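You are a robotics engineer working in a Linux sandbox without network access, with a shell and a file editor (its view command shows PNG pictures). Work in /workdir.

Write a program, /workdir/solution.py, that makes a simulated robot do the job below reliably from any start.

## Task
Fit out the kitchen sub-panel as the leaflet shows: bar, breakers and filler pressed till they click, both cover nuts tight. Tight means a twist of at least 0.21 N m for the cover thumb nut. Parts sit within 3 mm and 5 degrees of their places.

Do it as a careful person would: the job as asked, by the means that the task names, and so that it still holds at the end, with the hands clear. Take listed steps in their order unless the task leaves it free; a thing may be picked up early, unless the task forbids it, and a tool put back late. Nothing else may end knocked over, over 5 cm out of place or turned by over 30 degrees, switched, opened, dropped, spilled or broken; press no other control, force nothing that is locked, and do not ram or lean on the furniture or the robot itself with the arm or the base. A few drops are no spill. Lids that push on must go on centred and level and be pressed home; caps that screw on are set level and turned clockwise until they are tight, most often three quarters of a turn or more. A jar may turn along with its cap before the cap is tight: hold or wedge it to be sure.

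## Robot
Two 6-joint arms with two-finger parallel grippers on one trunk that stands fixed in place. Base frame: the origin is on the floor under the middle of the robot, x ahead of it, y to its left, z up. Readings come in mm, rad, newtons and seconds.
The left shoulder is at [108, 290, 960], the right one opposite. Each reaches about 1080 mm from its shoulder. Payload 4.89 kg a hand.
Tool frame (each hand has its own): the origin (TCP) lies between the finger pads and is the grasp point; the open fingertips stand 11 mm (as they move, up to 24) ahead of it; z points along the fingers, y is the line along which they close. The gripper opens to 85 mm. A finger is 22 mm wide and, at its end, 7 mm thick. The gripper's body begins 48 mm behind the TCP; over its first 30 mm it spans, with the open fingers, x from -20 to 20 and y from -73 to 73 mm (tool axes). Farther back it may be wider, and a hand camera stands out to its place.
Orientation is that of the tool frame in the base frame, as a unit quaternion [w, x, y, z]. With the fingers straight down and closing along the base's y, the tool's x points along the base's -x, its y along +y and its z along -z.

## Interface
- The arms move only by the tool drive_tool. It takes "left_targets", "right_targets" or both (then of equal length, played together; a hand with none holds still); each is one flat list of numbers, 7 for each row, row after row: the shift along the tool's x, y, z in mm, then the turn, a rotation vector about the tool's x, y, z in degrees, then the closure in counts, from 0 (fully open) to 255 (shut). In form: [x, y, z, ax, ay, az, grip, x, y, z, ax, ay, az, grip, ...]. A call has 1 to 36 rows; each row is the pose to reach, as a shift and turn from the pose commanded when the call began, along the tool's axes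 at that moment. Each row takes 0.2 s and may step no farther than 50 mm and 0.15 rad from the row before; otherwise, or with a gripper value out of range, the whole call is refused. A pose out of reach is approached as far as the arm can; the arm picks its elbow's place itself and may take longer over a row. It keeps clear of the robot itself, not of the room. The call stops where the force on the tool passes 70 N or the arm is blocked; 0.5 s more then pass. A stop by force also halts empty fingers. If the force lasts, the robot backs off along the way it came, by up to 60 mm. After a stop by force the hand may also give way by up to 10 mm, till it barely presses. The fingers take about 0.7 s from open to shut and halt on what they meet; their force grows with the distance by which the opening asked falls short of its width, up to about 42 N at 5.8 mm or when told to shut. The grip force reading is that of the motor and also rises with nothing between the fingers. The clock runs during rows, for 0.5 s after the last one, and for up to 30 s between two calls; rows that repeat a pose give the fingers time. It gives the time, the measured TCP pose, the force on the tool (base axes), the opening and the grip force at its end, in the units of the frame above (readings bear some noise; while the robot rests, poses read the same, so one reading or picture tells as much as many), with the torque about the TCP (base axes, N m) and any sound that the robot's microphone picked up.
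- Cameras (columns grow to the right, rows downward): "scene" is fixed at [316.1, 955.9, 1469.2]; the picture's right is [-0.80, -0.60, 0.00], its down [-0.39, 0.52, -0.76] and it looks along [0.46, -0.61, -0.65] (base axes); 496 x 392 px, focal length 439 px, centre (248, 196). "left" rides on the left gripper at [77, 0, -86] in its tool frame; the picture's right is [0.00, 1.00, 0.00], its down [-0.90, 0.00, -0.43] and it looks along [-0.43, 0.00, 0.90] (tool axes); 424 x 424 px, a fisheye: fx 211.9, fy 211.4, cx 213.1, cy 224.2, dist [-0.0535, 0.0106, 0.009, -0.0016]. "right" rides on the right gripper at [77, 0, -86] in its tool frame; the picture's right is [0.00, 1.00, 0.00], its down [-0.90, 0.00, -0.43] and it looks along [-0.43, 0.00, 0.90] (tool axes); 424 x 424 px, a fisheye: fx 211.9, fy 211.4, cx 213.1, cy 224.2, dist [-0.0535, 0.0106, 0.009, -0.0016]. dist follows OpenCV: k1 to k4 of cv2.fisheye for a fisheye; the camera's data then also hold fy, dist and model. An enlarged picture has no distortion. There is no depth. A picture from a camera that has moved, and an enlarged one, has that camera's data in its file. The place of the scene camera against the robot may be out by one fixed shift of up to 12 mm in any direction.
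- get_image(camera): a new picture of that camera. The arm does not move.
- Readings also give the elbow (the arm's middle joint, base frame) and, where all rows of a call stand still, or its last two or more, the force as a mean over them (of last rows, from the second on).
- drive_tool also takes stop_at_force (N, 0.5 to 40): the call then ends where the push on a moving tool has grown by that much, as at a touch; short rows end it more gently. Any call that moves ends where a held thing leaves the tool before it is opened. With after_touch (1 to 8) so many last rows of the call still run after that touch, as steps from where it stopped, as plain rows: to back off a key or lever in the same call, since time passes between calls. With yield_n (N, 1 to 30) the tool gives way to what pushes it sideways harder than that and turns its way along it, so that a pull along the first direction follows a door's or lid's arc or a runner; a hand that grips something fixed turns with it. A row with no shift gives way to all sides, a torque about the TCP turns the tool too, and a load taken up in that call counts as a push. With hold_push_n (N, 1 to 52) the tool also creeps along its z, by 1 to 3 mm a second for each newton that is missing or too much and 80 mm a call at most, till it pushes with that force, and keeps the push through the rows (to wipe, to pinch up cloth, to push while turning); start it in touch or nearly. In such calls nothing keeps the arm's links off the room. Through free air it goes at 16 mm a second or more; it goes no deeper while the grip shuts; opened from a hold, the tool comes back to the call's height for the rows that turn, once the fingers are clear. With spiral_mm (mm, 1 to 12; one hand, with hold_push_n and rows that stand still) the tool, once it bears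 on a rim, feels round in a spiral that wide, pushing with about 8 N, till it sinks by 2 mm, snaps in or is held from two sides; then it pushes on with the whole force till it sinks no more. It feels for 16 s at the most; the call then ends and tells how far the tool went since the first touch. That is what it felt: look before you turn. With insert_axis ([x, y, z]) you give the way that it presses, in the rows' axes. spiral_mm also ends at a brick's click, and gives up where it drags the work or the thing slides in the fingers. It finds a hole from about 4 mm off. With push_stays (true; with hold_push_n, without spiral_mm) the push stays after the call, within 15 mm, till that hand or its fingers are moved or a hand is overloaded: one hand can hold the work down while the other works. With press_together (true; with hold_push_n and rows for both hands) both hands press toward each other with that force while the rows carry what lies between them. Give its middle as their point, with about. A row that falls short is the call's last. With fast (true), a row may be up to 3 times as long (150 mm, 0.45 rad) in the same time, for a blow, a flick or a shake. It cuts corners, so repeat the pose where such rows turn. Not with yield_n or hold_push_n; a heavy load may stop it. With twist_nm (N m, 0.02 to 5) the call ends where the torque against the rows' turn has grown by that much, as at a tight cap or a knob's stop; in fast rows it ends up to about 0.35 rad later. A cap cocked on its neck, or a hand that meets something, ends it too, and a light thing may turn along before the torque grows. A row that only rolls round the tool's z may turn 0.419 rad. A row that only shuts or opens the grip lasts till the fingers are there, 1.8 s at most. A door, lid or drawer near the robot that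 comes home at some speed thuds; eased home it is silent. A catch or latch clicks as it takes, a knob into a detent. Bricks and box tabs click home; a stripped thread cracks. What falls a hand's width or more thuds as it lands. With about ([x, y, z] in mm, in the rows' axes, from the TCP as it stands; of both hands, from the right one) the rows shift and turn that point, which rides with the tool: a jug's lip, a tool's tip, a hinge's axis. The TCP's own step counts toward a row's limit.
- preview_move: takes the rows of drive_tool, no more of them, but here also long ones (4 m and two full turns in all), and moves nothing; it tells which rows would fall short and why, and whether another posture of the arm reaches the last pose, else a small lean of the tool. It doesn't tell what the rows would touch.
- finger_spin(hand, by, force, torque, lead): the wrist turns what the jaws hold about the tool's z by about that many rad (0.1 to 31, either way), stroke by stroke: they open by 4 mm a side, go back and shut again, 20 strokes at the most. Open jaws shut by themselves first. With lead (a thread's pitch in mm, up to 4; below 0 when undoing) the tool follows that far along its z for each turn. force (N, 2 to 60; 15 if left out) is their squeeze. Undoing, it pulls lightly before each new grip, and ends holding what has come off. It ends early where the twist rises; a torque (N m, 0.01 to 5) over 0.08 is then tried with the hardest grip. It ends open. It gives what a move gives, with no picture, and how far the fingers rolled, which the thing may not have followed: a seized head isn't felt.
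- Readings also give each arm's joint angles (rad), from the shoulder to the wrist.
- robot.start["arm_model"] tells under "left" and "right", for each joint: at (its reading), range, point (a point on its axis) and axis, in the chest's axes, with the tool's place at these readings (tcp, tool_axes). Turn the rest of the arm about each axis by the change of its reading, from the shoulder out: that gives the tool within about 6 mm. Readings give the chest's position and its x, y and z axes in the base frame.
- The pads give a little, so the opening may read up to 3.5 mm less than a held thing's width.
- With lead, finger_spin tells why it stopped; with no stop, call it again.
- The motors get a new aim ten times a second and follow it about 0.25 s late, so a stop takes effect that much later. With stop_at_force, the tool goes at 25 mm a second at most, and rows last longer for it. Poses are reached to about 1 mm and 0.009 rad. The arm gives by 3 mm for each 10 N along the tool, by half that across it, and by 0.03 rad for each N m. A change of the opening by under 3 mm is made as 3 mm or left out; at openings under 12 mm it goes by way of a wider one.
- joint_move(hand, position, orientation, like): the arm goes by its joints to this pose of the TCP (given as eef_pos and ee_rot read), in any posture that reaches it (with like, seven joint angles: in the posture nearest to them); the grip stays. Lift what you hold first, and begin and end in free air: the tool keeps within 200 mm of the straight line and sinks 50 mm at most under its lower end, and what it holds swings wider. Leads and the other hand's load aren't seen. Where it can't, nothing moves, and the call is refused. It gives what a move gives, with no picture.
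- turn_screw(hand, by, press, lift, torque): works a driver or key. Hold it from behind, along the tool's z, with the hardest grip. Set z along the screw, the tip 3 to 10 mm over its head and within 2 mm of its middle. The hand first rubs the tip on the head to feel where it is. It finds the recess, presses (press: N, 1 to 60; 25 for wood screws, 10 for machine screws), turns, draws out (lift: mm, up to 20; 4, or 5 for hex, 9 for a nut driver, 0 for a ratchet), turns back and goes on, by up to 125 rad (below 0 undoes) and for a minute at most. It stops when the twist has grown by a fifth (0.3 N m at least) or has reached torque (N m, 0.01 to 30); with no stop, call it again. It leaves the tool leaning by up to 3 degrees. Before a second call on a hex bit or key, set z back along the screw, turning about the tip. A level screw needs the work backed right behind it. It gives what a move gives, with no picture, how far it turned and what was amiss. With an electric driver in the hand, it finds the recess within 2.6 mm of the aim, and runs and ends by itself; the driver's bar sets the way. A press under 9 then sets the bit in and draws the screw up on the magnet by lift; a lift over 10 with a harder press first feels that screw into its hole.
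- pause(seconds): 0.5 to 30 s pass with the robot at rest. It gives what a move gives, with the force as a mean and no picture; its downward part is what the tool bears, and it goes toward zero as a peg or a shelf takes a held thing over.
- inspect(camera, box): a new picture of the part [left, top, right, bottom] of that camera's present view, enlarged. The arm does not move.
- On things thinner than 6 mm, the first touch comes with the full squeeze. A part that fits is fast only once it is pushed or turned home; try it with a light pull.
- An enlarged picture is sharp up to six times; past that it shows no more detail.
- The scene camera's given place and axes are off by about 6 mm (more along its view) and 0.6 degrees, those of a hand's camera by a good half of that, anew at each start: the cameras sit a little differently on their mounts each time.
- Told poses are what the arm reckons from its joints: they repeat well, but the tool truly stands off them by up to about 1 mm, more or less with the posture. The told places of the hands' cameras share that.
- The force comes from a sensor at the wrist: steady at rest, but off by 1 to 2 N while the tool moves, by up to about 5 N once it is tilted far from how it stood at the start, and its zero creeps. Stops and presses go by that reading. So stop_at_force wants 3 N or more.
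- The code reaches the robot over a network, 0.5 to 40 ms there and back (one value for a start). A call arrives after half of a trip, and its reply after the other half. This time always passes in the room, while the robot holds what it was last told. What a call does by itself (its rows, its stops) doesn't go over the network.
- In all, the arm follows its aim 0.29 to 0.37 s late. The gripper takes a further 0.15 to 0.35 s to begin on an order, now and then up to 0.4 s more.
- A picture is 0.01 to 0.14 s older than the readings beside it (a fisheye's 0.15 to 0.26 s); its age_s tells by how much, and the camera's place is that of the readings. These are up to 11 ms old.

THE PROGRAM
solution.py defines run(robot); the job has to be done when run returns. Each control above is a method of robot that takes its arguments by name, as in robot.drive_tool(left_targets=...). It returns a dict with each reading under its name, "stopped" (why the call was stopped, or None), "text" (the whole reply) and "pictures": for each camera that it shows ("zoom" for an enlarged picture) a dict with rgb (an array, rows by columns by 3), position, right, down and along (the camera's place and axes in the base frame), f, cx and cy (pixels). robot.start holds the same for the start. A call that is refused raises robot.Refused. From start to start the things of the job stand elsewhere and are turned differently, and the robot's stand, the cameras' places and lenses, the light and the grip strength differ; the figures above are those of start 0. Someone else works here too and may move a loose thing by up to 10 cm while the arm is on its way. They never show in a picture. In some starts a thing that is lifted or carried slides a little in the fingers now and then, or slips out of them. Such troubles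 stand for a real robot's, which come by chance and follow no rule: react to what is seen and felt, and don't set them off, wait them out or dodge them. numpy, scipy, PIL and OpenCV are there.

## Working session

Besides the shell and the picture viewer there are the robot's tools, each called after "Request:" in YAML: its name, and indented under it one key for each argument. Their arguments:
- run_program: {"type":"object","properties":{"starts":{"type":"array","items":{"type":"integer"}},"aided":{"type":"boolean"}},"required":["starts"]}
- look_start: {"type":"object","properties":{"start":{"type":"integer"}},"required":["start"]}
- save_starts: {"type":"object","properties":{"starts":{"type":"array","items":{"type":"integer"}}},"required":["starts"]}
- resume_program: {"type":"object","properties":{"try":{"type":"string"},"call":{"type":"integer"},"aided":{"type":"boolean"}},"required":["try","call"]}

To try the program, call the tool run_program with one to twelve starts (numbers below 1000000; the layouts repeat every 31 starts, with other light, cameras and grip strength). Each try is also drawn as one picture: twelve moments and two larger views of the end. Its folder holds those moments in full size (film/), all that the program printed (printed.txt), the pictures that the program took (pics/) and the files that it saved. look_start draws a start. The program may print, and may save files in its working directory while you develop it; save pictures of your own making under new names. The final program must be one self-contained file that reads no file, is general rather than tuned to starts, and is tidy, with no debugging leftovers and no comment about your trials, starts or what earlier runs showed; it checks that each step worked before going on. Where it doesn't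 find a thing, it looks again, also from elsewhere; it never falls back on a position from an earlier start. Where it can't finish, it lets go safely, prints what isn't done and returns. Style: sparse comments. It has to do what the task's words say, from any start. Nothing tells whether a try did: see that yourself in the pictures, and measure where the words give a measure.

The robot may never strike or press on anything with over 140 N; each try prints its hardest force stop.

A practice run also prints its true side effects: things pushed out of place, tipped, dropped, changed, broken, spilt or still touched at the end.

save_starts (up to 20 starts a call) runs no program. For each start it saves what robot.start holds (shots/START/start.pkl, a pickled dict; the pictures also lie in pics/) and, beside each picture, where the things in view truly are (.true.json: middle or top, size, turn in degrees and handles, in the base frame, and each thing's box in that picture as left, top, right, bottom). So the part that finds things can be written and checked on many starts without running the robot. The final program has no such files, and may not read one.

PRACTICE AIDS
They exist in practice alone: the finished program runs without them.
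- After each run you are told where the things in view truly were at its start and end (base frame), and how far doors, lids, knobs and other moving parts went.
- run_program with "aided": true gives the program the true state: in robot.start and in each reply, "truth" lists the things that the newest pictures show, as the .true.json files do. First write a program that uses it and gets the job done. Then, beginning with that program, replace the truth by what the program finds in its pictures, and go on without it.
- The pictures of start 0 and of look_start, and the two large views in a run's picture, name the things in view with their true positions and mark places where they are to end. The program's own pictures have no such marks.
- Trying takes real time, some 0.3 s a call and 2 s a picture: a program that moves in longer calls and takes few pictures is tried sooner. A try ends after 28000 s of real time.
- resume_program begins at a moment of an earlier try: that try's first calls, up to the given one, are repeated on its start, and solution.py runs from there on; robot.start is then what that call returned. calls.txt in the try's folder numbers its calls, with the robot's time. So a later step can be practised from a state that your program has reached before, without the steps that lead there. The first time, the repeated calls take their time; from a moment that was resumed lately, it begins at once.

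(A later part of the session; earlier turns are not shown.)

Request:
run_program:
  starts: [146,147,148,149,150,151,152]
  aided: false

```text
start 146: the program ran to its end; ended at 1764 s after 669 calls; force stops 0; side effects: none; picture: runs/035_start146/film.png
truly, at the start (base frame, mm): sub-panel box middle [846.0, 346.0, 791.0], turned -90.0 degrees; sub-panel cover middle [799.0, 639.0, 780.0], turned 0.0 degrees; forty amp breaker middle [795.0, -9.0, 788.0], turned -90.0 degrees; ground fault breaker middle [648.0, 231.0, 766.0], turned -117.0 degrees; twenty amp breaker middle [691.0, 26.0, 788.0], turned -90.0 degrees; fifteen amp breaker middle [796.0, 66.0, 788.0], turned -90.0 degrees; ground fault breaker middle [998.0, 5.0, 766.0], turned 2.0 degrees; twenty amp breaker middle [691.0, 83.0, 788.0], turned -90.0 degrees; twenty amp breaker middle [690.0, -32.0, 788.0], turned -90.0 degrees; fifteen amp breaker middle [901.0, 131.0, 788.0], turned -90.0 degrees; neutral bar middle [647.0, 374.0, 760.0], turned 71.0 degrees; cover thumb nut middle [677.0, 128.0, 762.0], turned 106.0 degrees; filler plate middle [653.0, 469.0, 766.0], turned 153.0 degrees; cover thumb nut middle [606.0, 21.0, 758.0], turned -59.0 degrees; folded orange t-shirt middle [804.0, -231.0, 774.0], turned -89.0 degrees; folded orange t-shirt middle [813.0, -229.0, 754.0], turned -91.0 degrees
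truly, at the end (base frame, mm): sub-panel box middle [846.0, 346.0, 791.0], turned -90.0 degrees; sub-panel cover middle [847.0, 345.0, 826.0], turned -90.0 degrees; forty amp breaker middle [813.0, 447.0, 801.0], turned -90.0 degrees; ground fault breaker middle [813.0, 409.0, 801.0], turned -90.0 degrees; twenty amp breaker middle [813.0, 282.0, 801.0], turned -90.0 degrees; fifteen amp breaker middle [813.0, 358.0, 801.0], turned -90.0 degrees; ground fault breaker middle [813.0, 333.0, 801.0], turned -90.0 degrees; twenty amp breaker middle [813.0, 257.0, 801.0], turned -90.0 degrees; twenty amp breaker middle [813.0, 384.0, 801.0], turned -90.0 degrees; fifteen amp breaker middle [813.0, 231.0, 801.0], turned -91.0 degrees; neutral bar middle [904.0, 346.0, 786.0], turned -90.0 degrees; cover thumb nut middle [891.0, 478.0, 823.0], turned 94.0 degrees; filler plate middle [814.0, 307.0, 821.0], turned -90.0 degrees; cover thumb nut middle [891.0, 214.0, 823.0], turned -36.0 degrees; sub-panel leaflet middle [1051.0, 346.0, 887.0], turned -90.0 degrees; panel layout board middle [888.0, 346.0, 755.0], turned -90.0 degrees
635 s: a part slipped out of the left hand
767 s: a part slipped out of the left hand

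start 147: the program ran to its end; ended at 1738 s after 637 calls; force stops 0; side effects: none; picture: runs/035_start147/film.png
truly, at the start (base frame, mm): sub-panel box middle [846.0, 346.0, 791.0], turned -90.0 degrees; sub-panel cover middle [799.0, 639.0, 780.0], turned 0.0 degrees; forty amp breaker middle [795.0, -9.0, 788.0], turned -90.0 degrees; ground fault breaker middle [654.0, 162.0, 766.0], turned -127.0 degrees; twenty amp breaker middle [642.0, 245.0, 766.0], turned -121.0 degrees; fifteen amp breaker middle [796.0, 66.0, 788.0], turned -90.0 degrees; ground fault breaker middle [796.0, 146.0, 788.0], turned -90.0 degrees; twenty amp breaker middle [691.0, 83.0, 788.0], turned -90.0 degrees; twenty amp breaker middle [690.0, -32.0, 788.0], turned -90.0 degrees; fifteen amp breaker middle [901.0, 131.0, 788.0], turned -90.0 degrees; neutral bar middle [705.0, 314.0, 760.0], turned 83.0 degrees; cover thumb nut middle [901.0, 56.0, 762.0], turned -90.0 degrees; filler plate middle [668.0, 424.0, 766.0], turned 160.0 degrees; cover thumb nut middle [610.0, 62.0, 756.0], turned 175.0 degrees
truly, at the end (base frame, mm): sub-panel box middle [846.0, 346.0, 791.0], turned -90.0 degrees; sub-panel cover middle [846.0, 345.0, 826.0], turned -90.0 degrees; forty amp breaker middle [813.0, 447.0, 801.0], turned -90.0 degrees; ground fault breaker middle [813.0, 333.0, 801.0], turned -90.0 degrees; twenty amp breaker middle [813.0, 257.0, 801.0], turned -90.0 degrees; fifteen amp breaker middle [813.0, 358.0, 801.0], turned -90.0 degrees; ground fault breaker middle [813.0, 409.0, 801.0], turned -90.0 degrees; twenty amp breaker middle [813.0, 384.0, 801.0], turned -90.0 degrees; twenty amp breaker middle [813.0, 282.0, 801.0], turned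 -90.0 degrees; fifteen amp breaker middle [813.0, 231.0, 801.0], turned -90.0 degrees; neutral bar middle [904.0, 346.0, 786.0], turned 90.0 degrees; cover thumb nut middle [891.0, 478.0, 823.0], turned -126.0 degrees; filler plate middle [813.0, 307.0, 821.0], turned -90.0 degrees; cover thumb nut middle [891.0, 214.0, 823.0], turned -74.0 degrees; sub-panel leaflet middle [1052.0, 346.0, 887.0], turned -90.0 degrees; panel layout board middle [888.0, 346.0, 755.0], turned -90.0 degrees
345 s: a part slipped out of the left hand

start 148: the program ran to its end; ended at 1833 s after 651 calls; force stops 0; side effects: none; picture: runs/035_start148/film.png
truly, at the start (base frame, mm): sub-panel box middle [846.0, 358.0, 791.0], turned -91.0 degrees; sub-panel cover middle [802.0, 652.0, 780.0], turned -1.0 degrees; forty amp breaker middle [793.0, 4.0, 788.0], turned -91.0 degrees; ground fault breaker middle [690.0, 206.0, 766.0], turned -47.0 degrees; twenty amp breaker middle [635.0, 263.0, 766.0], turned 172.0 degrees; fifteen amp breaker middle [614.0, 65.0, 766.0], turned -178.0 degrees; ground fault breaker middle [794.0, 159.0, 788.0], turned -91.0 degrees; twenty amp breaker middle [689.0, 97.0, 788.0], turned -91.0 degrees; twenty amp breaker middle [685.0, 25.0, 766.0], turned -48.0 degrees; fifteen amp breaker middle [899.0, 143.0, 788.0], turned -91.0 degrees; neutral bar middle [657.0, 407.0, 760.0], turned -114.0 degrees; cover thumb nut middle [898.0, 68.0, 762.0], turned -91.0 degrees; filler plate middle [722.0, 518.0, 766.0], turned -167.0 degrees; cover thumb nut middle [898.0, 3.0, 762.0], turned -91.0 degrees; folded orange t-shirt middle [804.0, -231.0, 774.0], turned -89.0 degrees; folded orange t-shirt middle [813.0, -229.0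, 754.0], turned -91.0 degrees
truly, at the end (base frame, mm): sub-panel box middle [846.0, 359.0, 791.0], turned -91.0 degrees; sub-panel cover middle [847.0, 360.0, 826.0], turned -90.0 degrees; forty amp breaker middle [814.0, 460.0, 801.0], turned -90.0 degrees; ground fault breaker middle [813.0, 346.0, 800.0], turned -90.0 degrees; twenty amp breaker middle [812.0, 270.0, 801.0], turned -91.0 degrees; fifteen amp breaker middle [812.0, 245.0, 801.0], turned -91.0 degrees; ground fault breaker middle [814.0, 422.0, 801.0], turned -90.0 degrees; twenty amp breaker middle [813.0, 397.0, 801.0], turned -91.0 degrees; twenty amp breaker middle [813.0, 295.0, 801.0], turned -91.0 degrees; fifteen amp breaker middle [813.0, 372.0, 800.0], turned -90.0 degrees; neutral bar middle [904.0, 358.0, 786.0], turned -90.0 degrees; cover thumb nut middle [892.0, 490.0, 823.0], turned 99.0 degrees; filler plate middle [813.0, 322.0, 821.0], turned -91.0 degrees; cover thumb nut middle [890.0, 226.0, 823.0], turned -73.0 degrees; panel layout board middle [889.0, 358.0, 755.0], turned -91.0 degrees; sub-panel leaflet middle [1052.0, 357.0, 887.0], turned -91.0 degrees

start 149: the program ran to its end; ended at 1858 s after 692 calls; force stops 0; side effects: none; picture: runs/035_start149/film.png
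truly, at the start (base frame, mm): sub-panel box middle [845.0, 346.0, 791.0], turned -90.0 degrees; sub-panel cover middle [799.0, 639.0, 780.0], turned 0.0 degrees; forty amp breaker middle [795.0, -9.0, 788.0], turned -90.0 degrees; ground fault breaker middle [642.0, 182.0, 766.0], turned 161.0 degrees; twenty amp breaker middle [619.0, 54.0, 766.0], turned -177.0 degrees; fifteen amp breaker middle [795.0, 66.0, 788.0], turned -90.0 degrees; ground fault breaker middle [706.0, 225.0, 766.0], turned 126.0 degrees; twenty amp breaker middle [690.0, 83.0, 788.0], turned -90.0 degrees; twenty amp breaker middle [690.0, -32.0, 788.0], turned -90.0 degrees; fifteen amp breaker middle [900.0, 131.0, 788.0], turned -90.0 degrees; neutral bar middle [674.0, 305.0, 768.0], turned 14.0 degrees; cover thumb nut middle [999.0, 88.0, 762.0], turned -107.0 degrees; filler plate middle [719.0, 408.0, 766.0], turned -123.0 degrees; cover thumb nut middle [900.0, -9.0, 762.0], turned -90.0 degrees; folded orange t-shirt middle [804.0, -231.0, 774.0], turned -89.0 degrees; folded orange t-shirt middle [813.0, -228.0, 754.0], turned -91.0 degrees
truly, at the end (base frame, mm): sub-panel box middle [846.0, 346.0, 791.0], turned -90.0 degrees; sub-panel cover middle [847.0, 347.0, 826.0], turned -90.0 degrees; forty amp breaker middle [813.0, 448.0, 801.0], turned -90.0 degrees; ground fault breaker middle [813.0, 410.0, 801.0], turned -90.0 degrees; twenty amp breaker middle [813.0, 257.0, 801.0], turned -90.0 degrees; fifteen amp breaker middle [813.0, 359.0, 800.0], turned -89.0 degrees; ground fault breaker middle [813.0, 334.0, 802.0], turned -90.0 degrees; twenty amp breaker middle [813.0, 384.0, 801.0], turned -90.0 degrees; twenty amp breaker middle [813.0, 283.0, 801.0],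 turned -90.0 degrees; fifteen amp breaker middle [813.0, 232.0, 801.0], turned -90.0 degrees; neutral bar middle [904.0, 346.0, 786.0], turned 90.0 degrees; cover thumb nut middle [891.0, 214.0, 823.0], turned -164.0 degrees; filler plate middle [814.0, 309.0, 821.0], turned -90.0 degrees; cover thumb nut middle [891.0, 478.0, 823.0], turned -72.0 degrees; sub-panel leaflet middle [1051.0, 346.0, 887.0], turned -90.0 degrees; panel layout board middle [888.0, 346.0, 755.0], turned -90.0 degrees

start 150: the program ran to its end; ended at 2114 s after 812 calls; force stops 0; side effects: none; picture: runs/035_start150/film.png
truly, at the start (base frame, mm): sub-panel box middle [851.0, 363.0, 791.0], turned -90.0 degrees; sub-panel cover middle [803.0, 656.0, 780.0], turned 0.0 degrees; forty amp breaker middle [802.0, 8.0, 788.0], turned -90.0 degrees; ground fault breaker middle [696.0, 157.0, 788.0], turned -90.0 degrees; twenty amp breaker middle [697.0, 42.0, 788.0], turned -90.0 degrees; fifteen amp breaker middle [641.0, 91.0, 766.0], turned -86.0 degrees; ground fault breaker middle [801.0, 163.0, 788.0], turned -90.0 degrees; twenty amp breaker middle [671.0, 220.0, 766.0], turned 83.0 degrees; twenty amp breaker middle [697.0, -15.0, 788.0], turned -90.0 degrees; fifteen amp breaker middle [906.0, 148.0, 788.0], turned -90.0 degrees; neutral bar middle [667.0, 349.0, 767.0], turned -112.0 degrees; cover thumb nut middle [907.0, 73.0, 762.0], turned -90.0 degrees; filler plate middle [658.0, 513.0, 766.0], turned -118.0 degrees; cover thumb nut middle [732.0, 114.0, 762.0], turned -76.0 degrees; folded orange t-shirt middle [804.0, -231.0, 774.0], turned -89.0 degrees; folded orange t-shirt middle [813.0, -229.0, 754.0], turned -91.0 degrees
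truly, at the end (base frame, mm): sub-panel box middle [851.0, 363.0, 791.0], turned -90.0 degrees; sub-panel cover middle [851.0, 363.0, 826.0], turned -90.0 degrees; forty amp breaker middle [817.0, 464.0, 801.0], turned -90.0 degrees; ground fault breaker middle [818.0, 426.0, 801.0], turned -90.0 degrees; twenty amp breaker middle [818.0, 401.0, 801.0], turned -90.0 degrees; fifteen amp breaker middle [818.0, 248.0, 801.0], turned -90.0 degrees; ground fault breaker middle [818.0, 350.0, 801.0], turned -90.0 degrees; twenty amp breaker middle [818.0, 274.0, 801.0], turned -90.0 degrees; twenty amp breaker middle [818.0, 299.0, 801.0], turned -90.0 degrees; fifteen amp breaker middle [818.0, 375.0, 801.0], turned -90.0 degrees; neutral bar middle [909.0, 363.0, 786.0], turned -90.0 degrees; cover thumb nut middle [896.0, 231.0, 823.0], turned -125.0 degrees; filler plate middle [819.0, 325.0, 821.0], turned -90.0 degrees; cover thumb nut middle [895.0, 495.0, 823.0], turned -89.0 degrees; panel layout board middle [893.0, 363.0, 755.0], turned -90.0 degrees; sub-panel leaflet middle [1056.0, 363.0, 887.0], turned -90.0 degrees
466 s: a part slipped out of the left hand
986 s: a part slipped out of the left hand
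1057 s: a part slipped out of the left hand
1135 s: a part slipped out of the left hand
1317 s: a part slipped out of the left hand

start 151: the program ran to its end; ended at 1825 s after 676 calls; force stops 0; side effects: none; picture: runs/035_start151/film.png
truly, at the start (base frame, mm): sub-panel box middle [907.0, 352.0, 791.0], turned -90.0 degrees; sub-panel cover middle [860.0, 645.0, 780.0], turned 0.0 degrees; forty amp breaker middle [858.0, -3.0, 788.0], turned -90.0 degrees; ground fault breaker middle [713.0, 195.0, 766.0], turned 42.0 degrees; twenty amp breaker middle [737.0, 33.0, 766.0], turned 109.0 degrees; fifteen amp breaker middle [858.0, 72.0, 788.0], turned -90.0 degrees; ground fault breaker middle [857.0, 152.0, 788.0], turned -90.0 degrees; twenty amp breaker middle [753.0, 89.0, 788.0], turned -90.0 degrees; twenty amp breaker middle [701.0, -29.0, 766.0], turned -179.0 degrees; fifteen amp breaker middle [962.0, 137.0, 788.0], turned -90.0 degrees; neutral bar middle [735.0, 354.0, 768.0], turned 139.0 degrees; cover thumb nut middle [963.0, 62.0, 762.0], turned -90.0 degrees; filler plate middle [702.0, 504.0, 766.0], turned -106.0 degrees; cover thumb nut middle [963.0, -3.0, 762.0], turned -90.0 degrees
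truly, at the end (base frame, mm): sub-panel box middle [907.0, 352.0, 791.0], turned -90.0 degrees; sub-panel cover middle [908.0, 352.0, 826.0], turned -90.0 degrees; forty amp breaker middle [874.0, 453.0, 801.0], turned -90.0 degrees; ground fault breaker middle [874.0, 339.0, 801.0], turned -90.0 degrees; twenty amp breaker middle [874.0, 288.0, 801.0], turned -90.0 degrees; fifteen amp breaker middle [874.0, 364.0, 801.0], turned -90.0 degrees; ground fault breaker middle [874.0, 415.0, 801.0], turned -90.0 degrees; twenty amp breaker middle [874.0, 390.0, 801.0], turned -90.0 degrees; twenty amp breaker middle [874.0, 263.0, 801.0], turned -90.0 degrees; fifteen amp breaker middle [874.0, 237.0, 801.0], turned -90.0 degrees; neutral bar middle [965.0, 352.0, 786.0], turned -90.0 degrees; cover thumb nut middle [952.0, 484.0, 823.0], turned -142.0 degrees; filler plate middle [875.0, 313.0, 821.0], turned -90.0 degrees; cover thumb nut middle [952.0, 220.0, 823.0], turned -93.0 degrees; panel layout board middle [950.0, 352.0, 755.0], turned -90.0 degrees; sub-panel leaflet middle [1113.0, 352.0, 887.0], turned -90.0 degrees

start 152: the program ran to its end; ended at 1654 s after 611 calls; force stops 0; side effects: none; picture: runs/035_start152/film.png
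truly, at the start (base frame, mm): sub-panel box middle [857.0, 369.0, 791.0], turned -92.0 degrees; sub-panel cover middle [822.0, 663.0, 780.0], turned -2.0 degrees; forty amp breaker middle [793.0, 16.0, 788.0], turned -92.0 degrees; ground fault breaker middle [632.0, 177.0, 766.0], turned 128.0 degrees; twenty amp breaker middle [690.0, 55.0, 788.0], turned -92.0 degrees; fifteen amp breaker middle [796.0, 91.0, 788.0], turned -92.0 degrees; ground fault breaker middle [800.0, 171.0, 788.0], turned -92.0 degrees; twenty amp breaker middle [650.0, 106.0, 766.0], turned 94.0 degrees; twenty amp breaker middle [688.0, -2.0, 788.0], turned -92.0 degrees; fifteen amp breaker middle [904.0, 152.0, 788.0], turned -92.0 degrees; neutral bar middle [663.0, 328.0, 765.0], turned -51.0 degrees; cover thumb nut middle [901.0, 77.0, 762.0], turned -92.0 degrees; filler plate middle [727.0, 430.0, 766.0], turned -157.0 degrees; cover thumb nut middle [898.0, 12.0, 762.0], turned -92.0 degrees
truly, at the end (base frame, mm): sub-panel box middle [857.0, 368.0, 791.0], turned -92.0 degrees; sub-panel cover middle [858.0, 368.0, 826.0], turned -92.0 degrees; forty amp breaker middle [828.0, 471.0, 801.0], turned -92.0 degrees; ground fault breaker middle [824.0, 357.0, 801.0], turned -93.0 degrees; twenty amp breaker middle [826.0, 408.0, 801.0], turned -92.0 degrees; fifteen amp breaker middle [825.0, 383.0, 801.0], turned -93.0 degrees; ground fault breaker middle [827.0, 433.0, 801.0], turned -92.0 degrees; twenty amp breaker middle [821.0, 281.0, 801.0], turned -92.0 degrees; twenty amp breaker middle [822.0, 306.0, 801.0], turned -92.0 degrees; fifteen amp breaker middle [820.0, 256.0, 801.0], turned -92.0 degrees; neutral bar middle [915.0, 366.0, 786.0], turned -92.0 degrees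; cover thumb nut middle [908.0, 499.0, 823.0], turned -91.0 degrees; filler plate middle [823.0, 331.0, 821.0], turned -92.0 degrees; cover thumb nut middle [897.0, 235.0, 823.0], turned -43.0 degrees; panel layout board middle [900.0, 367.0, 755.0], turned -92.0 degrees; sub-panel leaflet middle [1063.0, 361.0, 887.0], turned -92.0 degrees
```

```bash
cd /workdir && for s in 146 147 148 149 150 151 152; do echo "== $s"; cat runs/035_start$s/printed.txt; done; ls runs/035_start149; head -c 1500 runs/035_start149/calls.txt
```

```text
== 146
635 s: a part slipped out of the left hand
767 s: a part slipped out of the left hand
== 147
345 s: a part slipped out of the left hand
== 148
== 149
== 150
466 s: a part slipped out of the left hand
986 s: a part slipped out of the left hand
1057 s: a part slipped out of the left hand
1135 s: a part slipped out of the left hand
1317 s: a part slipped out of the left hand
== 151
== 152
calls.txt
film
film.png
pics
printed.txt
solution.py
1 4.2 s drive_tool
2 7.0 s drive_tool
3 7.0 s inspect
4 10.6 s drive_tool
5 10.6 s inspect
6 15.1 s drive_tool
7 15.1 s inspect
8 18.1 s drive_tool
9 18.1 s inspect
10 24.9 s drive_tool
11 24.9 s inspect
12 27.9 s drive_tool
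13 27.9 s inspect
14 32.4 s drive_tool
15 32.4 s inspect
16 35.6 s drive_tool
17 35.6 s inspect
18 41.9 s drive_tool
19 41.9 s inspect
20 51.4 s drive_tool
21 51.4 s inspect
22 55.4 s drive_tool
23 55.4 s inspect
24 59.5 s drive_tool
25 59.5 s inspect
26 62.7 s drive_tool
27 62.7 s inspect
28 66.8 s drive_tool
29 66.8 s inspect
30 70.8 s drive_tool
31 70.8 s inspect
32 73.8 s drive_tool
33 73.8 s inspect
34 77.8 s drive_tool
35 77.8 s inspect
36 81.8 s drive_tool
37 81.9 s inspect
38 84.8 s drive_tool
39 84.8 s inspect
40 89.9 s drive_tool
41 89.9 s inspect
42 94.7 s drive_tool
43 94.7 s inspect
44 99.9 s drive_tool
45 99.9 s inspect
46 104.8 s drive_tool
47 104.8 s inspect
48 109.0 s drive_tool
49 109.0 s inspect
50 111.5 s drive_tool
51 111.5 s inspect
52 119.4 s drive_tool
53 122.6 s drive_tool
54 122.6 s inspect
55 128.8 s drive_tool
56 128.8 s inspect
57 162.0 s drive_tool
58 162.0 s inspect
59 164.6 s drive_tool
60 164.6 s inspect
61 167.2 s drive_tool
62 167.2 s inspect
63 174.1 s drive_tool
64 174.1 s inspect
65 175.5 s drive_tool
66 180.5 s drive_tool
67 181.5 s drive_tool
68 182.5 s drive_tool
69 183.7 s drive_tool
70 184.9 s drive_tool
71 184.9 s inspect
72 186.3 s drive_tool
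73 188.9 s drive_tool
74 196.8 s drive_tool
75 196.8 s inspect
76 202
```

View /workdir/runs/035_start149/film.png

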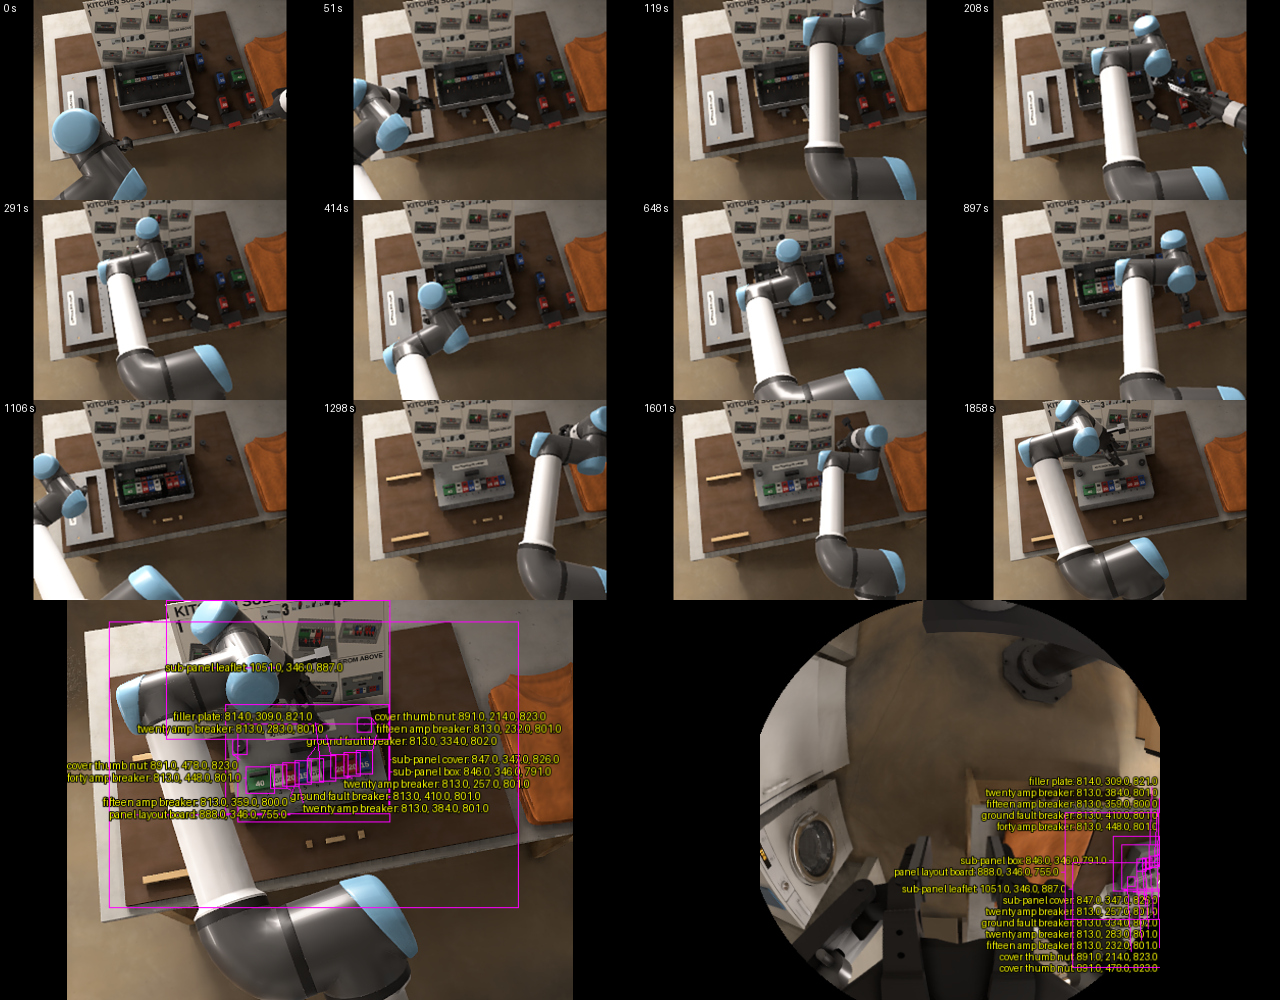

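```bash
cd /workdir && grep -n -i "click" solution.py | head -30; echo
```

```text
624:    """The robot, its newest readings and the number of clicks heard so far."""
627:        self.robot, self.reply, self.clicks = robot, robot.start, 0
638:        self.clicks += "snap" in heard or "click" in heard
1872:        self.clicks = name not in ("cover", "nut")
1985:    def press(self, clicks):
1986:        """Pushes the held part down, harder and harder, till a click has been heard."""
1989:            if self.link.clicks == clicks:
1991:        if self.link.clicks == clicks:
1994:        return self.link.clicks > clicks
1997:        """Fetches a part and puts it in its place. Returns it, with the fingers still on it, and whether it clicked."""
2000:        clicks = self.link.clicks
2002:            if not step.clicks or self.press(clicks):
2005:        return self.loose[-1], self.link.clicks > clicks
2038:        """Puts the fingers round a part that has entered its seat, and presses it if it is one to click. True if it did."""
2049:        if not step.clicks:
2054:        return self.press(self.link.clicks)
2070:    def settled(self, step, thing, clicked):
2071:        """Looks whether a part that was let go is in its seat. After a click, only a clear picture tells otherwise."""
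2074:        T, grade = self.examine(thing.kind, [home] if clicked else [thing.T, home], thing)
2075:        thing.T = home if clicked and 0.2 < grade < 0.65 else T
2076:        if grade < (0.2 if clicked else 0.35):
2079:        off = (thing.T - seat)[:3, 3] * ((0.5, 0.5, 1) if clicked else 1)
2089:        thing, clicked = (thing, self.resume(step, thing)) if thing else self.insert(step)
2095:        if not (self.settled(step, thing, clicked) and firm):
```

```bash
cd /workdir && sed -n 1860,2150p solution.py
```

```text
class Step:
    """A part and its seat in the box's frame.

    From clear above the seat it comes down by feel. A touch below sunk is one in the seat, below ramp one on a lead-in.
    It may sit at any of the yaws.
    """

    def __init__(self, title, name, seat, clear, sunk, ramp=0.0, yaws=(0,)):
        self.title, self.name, self.seat, self.yaws = title, name, seat, yaws
        self.clear, self.sunk, self.ramp = clear, sunk, ramp
        self.clicks = name not in ("cover", "nut")


STEPS = [Step("neutral bar", "bar", shift(58, 0, 23), 11, 2.9, 3.6, (0, 180)),
         *(Step(f"{name} breaker in slot {int(slot) + 1}", name, shift(-33, slot_y(slot), 12.5), 66, 3.5, 8.5)
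           for name, slot in LEAFLET),
         Step("cover", "cover", shift(z=58), 28, 2.5),
         Step("filler plate", "filler", shift(-32.7, slot_y(FILLER_SLOT), 52), 33, 3.5, 8.5, (0, 180)),
         *(Step(f"{side} thumb nut", "nut", shift(x, y, 61.5), 19, 10, yaws=range(0, 360, 30))
           for side, (x, y) in zip(("left", "right"), STUDS))]


def likeliest(kind, misses):
    """Where a seat most likely is after the misses. Each is x, y, z and a turn, as its arc at the part's end."""
    across = np.arange(-4.5, 4.6, 0.3)
    offsets = np.array(list(itertools.product(across, across, [0], np.arange(-0.9, 1, 0.3))))
    odds = -0.5 * ((offsets / (0.7, 0.7, 1, kind.radius * np.radians(0.2))) ** 2).sum(1)
    for miss in misses:
        odds += np.log(1 - 0.85 * np.exp(-2 * (((offsets - miss) * (1, 1, 0, 1)) ** 2).sum(1)))
    if kind.name == "nut" and misses:
        # A nut stops the higher on its stud's chamfer, the farther off it is.
        errors = np.array([z - 9.2 - np.minimum(norm(offsets[:, :2] - (x, y), axis=1), 3.4) for x, y, z, _ in misses[-5:]])
        odds = 0.4 * odds - 12 * ((errors ** 2).sum(0) - errors.sum(0) ** 2 / (len(errors) + 0.1))
    return offsets[odds.argmax()]


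class Fitter(Handler):
    step = None

    @property
    def cover(self):
        return next((thing for thing in self.fitted if thing.kind.name == "cover"), None)

    def begin(self):
        self.go(self.right, PARK)
        self.find_box()
        self.find_cover()
        self.search("bar")

    def locate_box(self, views):
        """Corrects the place of the box, if enough of it, or of its cover, shows in the views."""
        mark = self.cover or self.box
        screen = Boxes.join(thing.solid for thing in self.fitted if thing is not mark) + self.left.load.at(self.left.T)

        def fit(x, y):
            return refine(mark.kind, mark.T @ shift(x, y), views, screen.grown(1), slack=(2, 2, 0.01, 0.01, 0.01, 0.3))

        T, share = fit(0, 0)
        if share < 0.8:
            other = max(itertools.starmap(fit, itertools.product(range(-14, 15, 2), (-2, 0, 2))), key=grade_of)
            T, share = other if other[1] > share + 0.1 else (T, share)
        if share > 0.55 and (mark is self.box or gap(T, mark.T)[0] > 1):
            self.move_box(T @ inv(mark.T))

    def move_box(self, move):
        for thing in [self.box, *self.fitted]:
            thing.T = move @ thing.T

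    def follow_nut(self, step, nut):
        """Corrects the place of the box by that of a nut on its stud."""
        self.move_box(shift(*(nut.T - self.box.T @ step.seat)[:2, 3]))

    def target(self, step):
        """The held part's pose in its seat; it leans a little where that lies at the end of the arm's reach."""
        hand, seat = self.left, self.box.T @ step.seat
        if step.name == "filler":
            seat = seat @ shift(x=(inv(seat) @ self.cover.T @ step.seat)[0, 3])
        for lean in np.radians(np.arange(0, 4.1, 0.5)):
            leaning = nudge(seat, np.r_[0, 0, 0, cross(EZ, hand.inward(seat)) * lean], seat[:3, 3])
            options = [(abs(q[5]), yaw) for yaw in step.yaws
                       for q in [hand.arm.solve(shift(z=step.clear) @ leaning @ turn(EZ, yaw) @ inv(self.in_hand))]
                       if q is not None]
            if options:
                return leaning @ turn(EZ, min(options)[1])
        raise Trouble("the seat is out of reach")

    def bring(self, step):
        """Carries the part over its seat and takes a look at both."""
        hand = self.left
        goal = self.target(step) @ inv(self.in_hand)
        self.go(hand, hand.raised(goal, goal[2, 3] + 100 - step.seat[2, 3]))
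        self.watch()
        if step.name not in ("cover", "filler", "nut"):
            self.locate_box([hand.snap(apply(self.box.T, (30, step.seat[1, 3], 25)), 220)])

    def landings(self, step):
        """Lets the part down, each time where its seat most likely is. Yields whenever it has gone in or caught."""
        hand, kind = self.left, self.held.kind
        misses = []
        while len(misses) < 16:
            seat, (x, y, _, swing) = self.target(step), likeliest(kind, misses)
            goal = seat @ shift(x, y) @ turn(EZ, np.degrees(swing / kind.radius)) @ inv(self.in_hand)
            outfit = jaws(int(hand.width)) + hand.palm
            if slope(goal) > 15 or hand.room(goal, self.known(), outfit, 0) < -0.5:
                raise Trouble(f"the {kind.name} is askew in the hand")
            above = shift(z=step.clear) @ goal
            if misses:
                hand.follow([pose(2 * (hand.inward(above) + cross(EZ, hand.inward(above)))) @ above @ turn(EZ, 1.5)])
                hand.glide(above, 15)
            elif hand.feel(above, 10, 0):
                raise Trouble(f"something is in the way of the {kind.name}")
            hand.feel(shift(z=-3) @ goal, 5, step.clear + 3, 1 + (step.clear > 40))
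            if step.sunk <= (inv(seat) @ self.carried)[2, 3] < step.ramp:
                hand.feel(shift(z=-3) @ goal, 14, 15)
            self.check_hold()
            landed = inv(seat) @ self.carried
            if landed[2, 3] < step.sunk or (kind.name == "nut" and hand.feel(shift(z=8) @ hand.aimed, 10)):
                yield
            misses.append((*landed[:3, 3], np.radians(heading(landed)) * kind.radius))
            hand.glide(above, 8)
            self.watch()
        raise Trouble(f"the {kind.name} did not go into its seat", 2)

    def press(self, clicks):
        """Pushes the held part down, harder and harder, till a click has been heard."""
        hand = self.left
        for force in (25, 40):
            if self.link.clicks == clicks:
                hand.feel(shift(z=-30) @ hand.aimed, force, 30)
        if self.link.clicks == clicks:
            for force in (52, 2):
                hand.play([hand.aimed] * 15, hold_push_n=force)
        return self.link.clicks > clicks

    def insert(self, step):
        """Fetches a part and puts it in its place. Returns it, with the fingers still on it, and whether it clicked."""
        self.fetch(step.name)
        self.bring(step)
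        clicks = self.link.clicks
        for _ in self.landings(step):
            if not step.clicks or self.press(clicks):
                break
        self.loose.append(self.release())
        return self.loose[-1], self.link.clicks > clicks

    def tighten(self, step, nut):
        """Runs the nut between the fingers down its stud. True once it holds against the whole twist."""
        hand = self.left
        self.follow_nut(step, nut)
        for lead in (2.5, 0.5, 0, 0, 0, 0):
            text = hand.spin(by=25, force=25, torque=TIGHT + 0.04, lead=1.0)
            self.in_hand = inv(self.grasp.G)
            hand.glide(shift(z=lead) @ self.target(step) @ self.grasp.G)
            if "rose to the torque" in text and self.holds_twist():
                return True
        return False

    def holds_twist(self):
        """Turns the nut on in small steps. True once the wrist has felt the whole twist over three of them."""
        hand, twists = self.left, [0, 0]
        zero = np.array(hand.reading("ft_torque"))
        hand.grip(0)
        while np.mean(twists[-3:]) < TIGHT and len(twists) < 20 and hand.width > 20:
            hand.play([hand.aimed @ turn(EZ, 2.5)] * 4)
            twists.append((zero - hand.reading("ft_torque")) @ hand.T[:3, 2])
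        hand.grip(42)
        return np.mean(twists[-3:]) >= TIGHT

    def entered(self, step, thing):
        """Whether a loose thing is already in the mouth of its seat."""
        if step.name == "nut":
            return self.threaded(thing, [step.seat[:2, 3]])
        seats = (self.box.T @ step.seat @ shift(z=1.5) @ turn(EZ, yaw) for yaw in step.yaws)
        return not thing.misses and any(within(thing.T, seat, 3.5, 3.5) for seat in seats)

    def resume(self, step, thing):
        """Puts the fingers round a part that has entered its seat, and presses it if it is one to click. True if it did."""
        hand, self.grasp = self.left, thing.kind.holds[0]
        self.in_hand = inv(self.grasp.G)
        if step.name == "nut":
            self.follow_nut(step, thing)
        goal = shift(z=max((thing.T - self.box.T @ step.seat)[2, 3], 0)) @ self.target(step) @ self.grasp.G
        thing.misses += step.name != "nut"
        hand.grip(self.grasp.width + 15)
        self.go(hand, hand.raised(goal, goal[2, 3] + 60))
        hand.glide(shift(z=20) @ goal, 15)
        touched = hand.feel(goal, 6)
        if not step.clicks:
            return False
        if touched:
            raise Trouble("the fingers met something on their way")
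        hand.grip(0)
        return self.press(self.link.clicks)

    def examine(self, kind, poses, *without):
        """Takes a close look for a part at about one of the poses. Returns the best fit and its grade."""
        span = np.clip(2.4 * kind.radius, 110, 440)
        views = self.look(apply(poses[0], kind.middle), span, max(200, 0.8 * span), 2 + (span > 200), without)
        return max((rate(kind, T, views, self.known(*without).grown(-1)) for T in poses), key=grade_of)

    def check_seat(self, step):
        """Looks whether a missing part has fallen into its seat."""
        kind, seat = KINDS[step.name], self.box.T @ step.seat
        if step.name in self.missing and all(gap(thing.T, seat)[0] > 15 for thing in self.loose):
            T, grade = self.examine(kind, [shift(z=step.sunk / 2) @ seat])
            if grade > 0.7:
                self.loose.append(Thing(kind, T))

    def settled(self, step, thing, clicked):
        """Looks whether a part that was let go is in its seat. After a click, only a clear picture tells otherwise."""
        seat = self.box.T @ step.seat
        home = seat @ turn(EZ, heading(inv(seat) @ thing.T))
        T, grade = self.examine(thing.kind, [home] if clicked else [thing.T, home], thing)
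        thing.T = home if clicked and 0.2 < grade < 0.65 else T
        if grade < (0.2 if clicked else 0.35):
            self.loose.remove(thing)
            self.lost.append(thing)
        off = (thing.T - seat)[:3, 3] * ((0.5, 0.5, 1) if clicked else 1)
        return thing in self.loose and norm(off) < 2.8 and thing.tilt < 4

    def install(self, step):
        hand, again, self.step = self.left, step is self.step, step
        if again or step.name == "cover":
            self.locate_box([view for stud in STUDS for view in self.look(apply(self.box.T, (*stud, 50)), 170, 210, 2)])
        if again:
            self.check_seat(step)
        thing = next((thing for thing in self.find(step.name) if self.entered(step, thing)), None)
        thing, clicked = (thing, self.resume(step, thing)) if thing else self.insert(step)
        firm = step.name != "nut" or self.tighten(step, thing)
        hand.grip(self.grasp.width + 12)
        hand.glide(shift(z=14) @ hand.aimed, 8)
        self.rise(hand)
        hand.grip(85)
        if not (self.settled(step, thing, clicked) and firm):
            raise Trouble(f"the {step.title} is not home")
        self.loose.remove(thing)
        self.fitted.append(thing)

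    def recover(self):
        """Empties the hands and brings them into free air."""
        if self.held:
            self.ease_off(EZ)
            if self.carrier.width < 5:
                self.lost.append(self.release(30))
        for hand in (self.left, self.right):
            self.rise(hand)
        if self.held and self.carrier is self.right:
            with contextlib.suppress(Trouble):
                self.take_back()
        if self.held and self.carrier is self.right:
            self.go(self.left, ASIDE)
        if self.held:
            self.put_down()
        if not within(self.right.T, PARK, 20, 10):
            self.go(self.right, PARK)

    def stand_clear(self):
        """Ends with empty hands, away from the work."""
        with contextlib.suppress(Trouble):
            self.recover()
        with contextlib.suppress(Trouble):
            if self.held:
                self.carrier.feel(shift(z=-250) @ self.carrier.aimed, 4)
                self.release(85)
                self.rise(self.carrier)

    def insist(self, action, *arguments):
        spent = 0
        while spent < 10:
            try:
                if spent:
                    self.recover()
                return action(*arguments)
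            except (Trouble, ValueError, IndexError) as trouble:
                print(f"{self.link.reply['time']:.0f} s: {trouble}")
                spent += getattr(trouble, "cost", 1)
        raise Trouble("giving up")


def run(robot):
    fitter, steps = Fitter(robot), list(STEPS)
    try:
        fitter.insist(fitter.begin)
        while steps:
            fitter.insist(fitter.install, steps[0])
            steps.pop(0)
    except Trouble:
        print("Not done:", ", ".join(step.title for step in steps))
    fitter.stand_clear()
```

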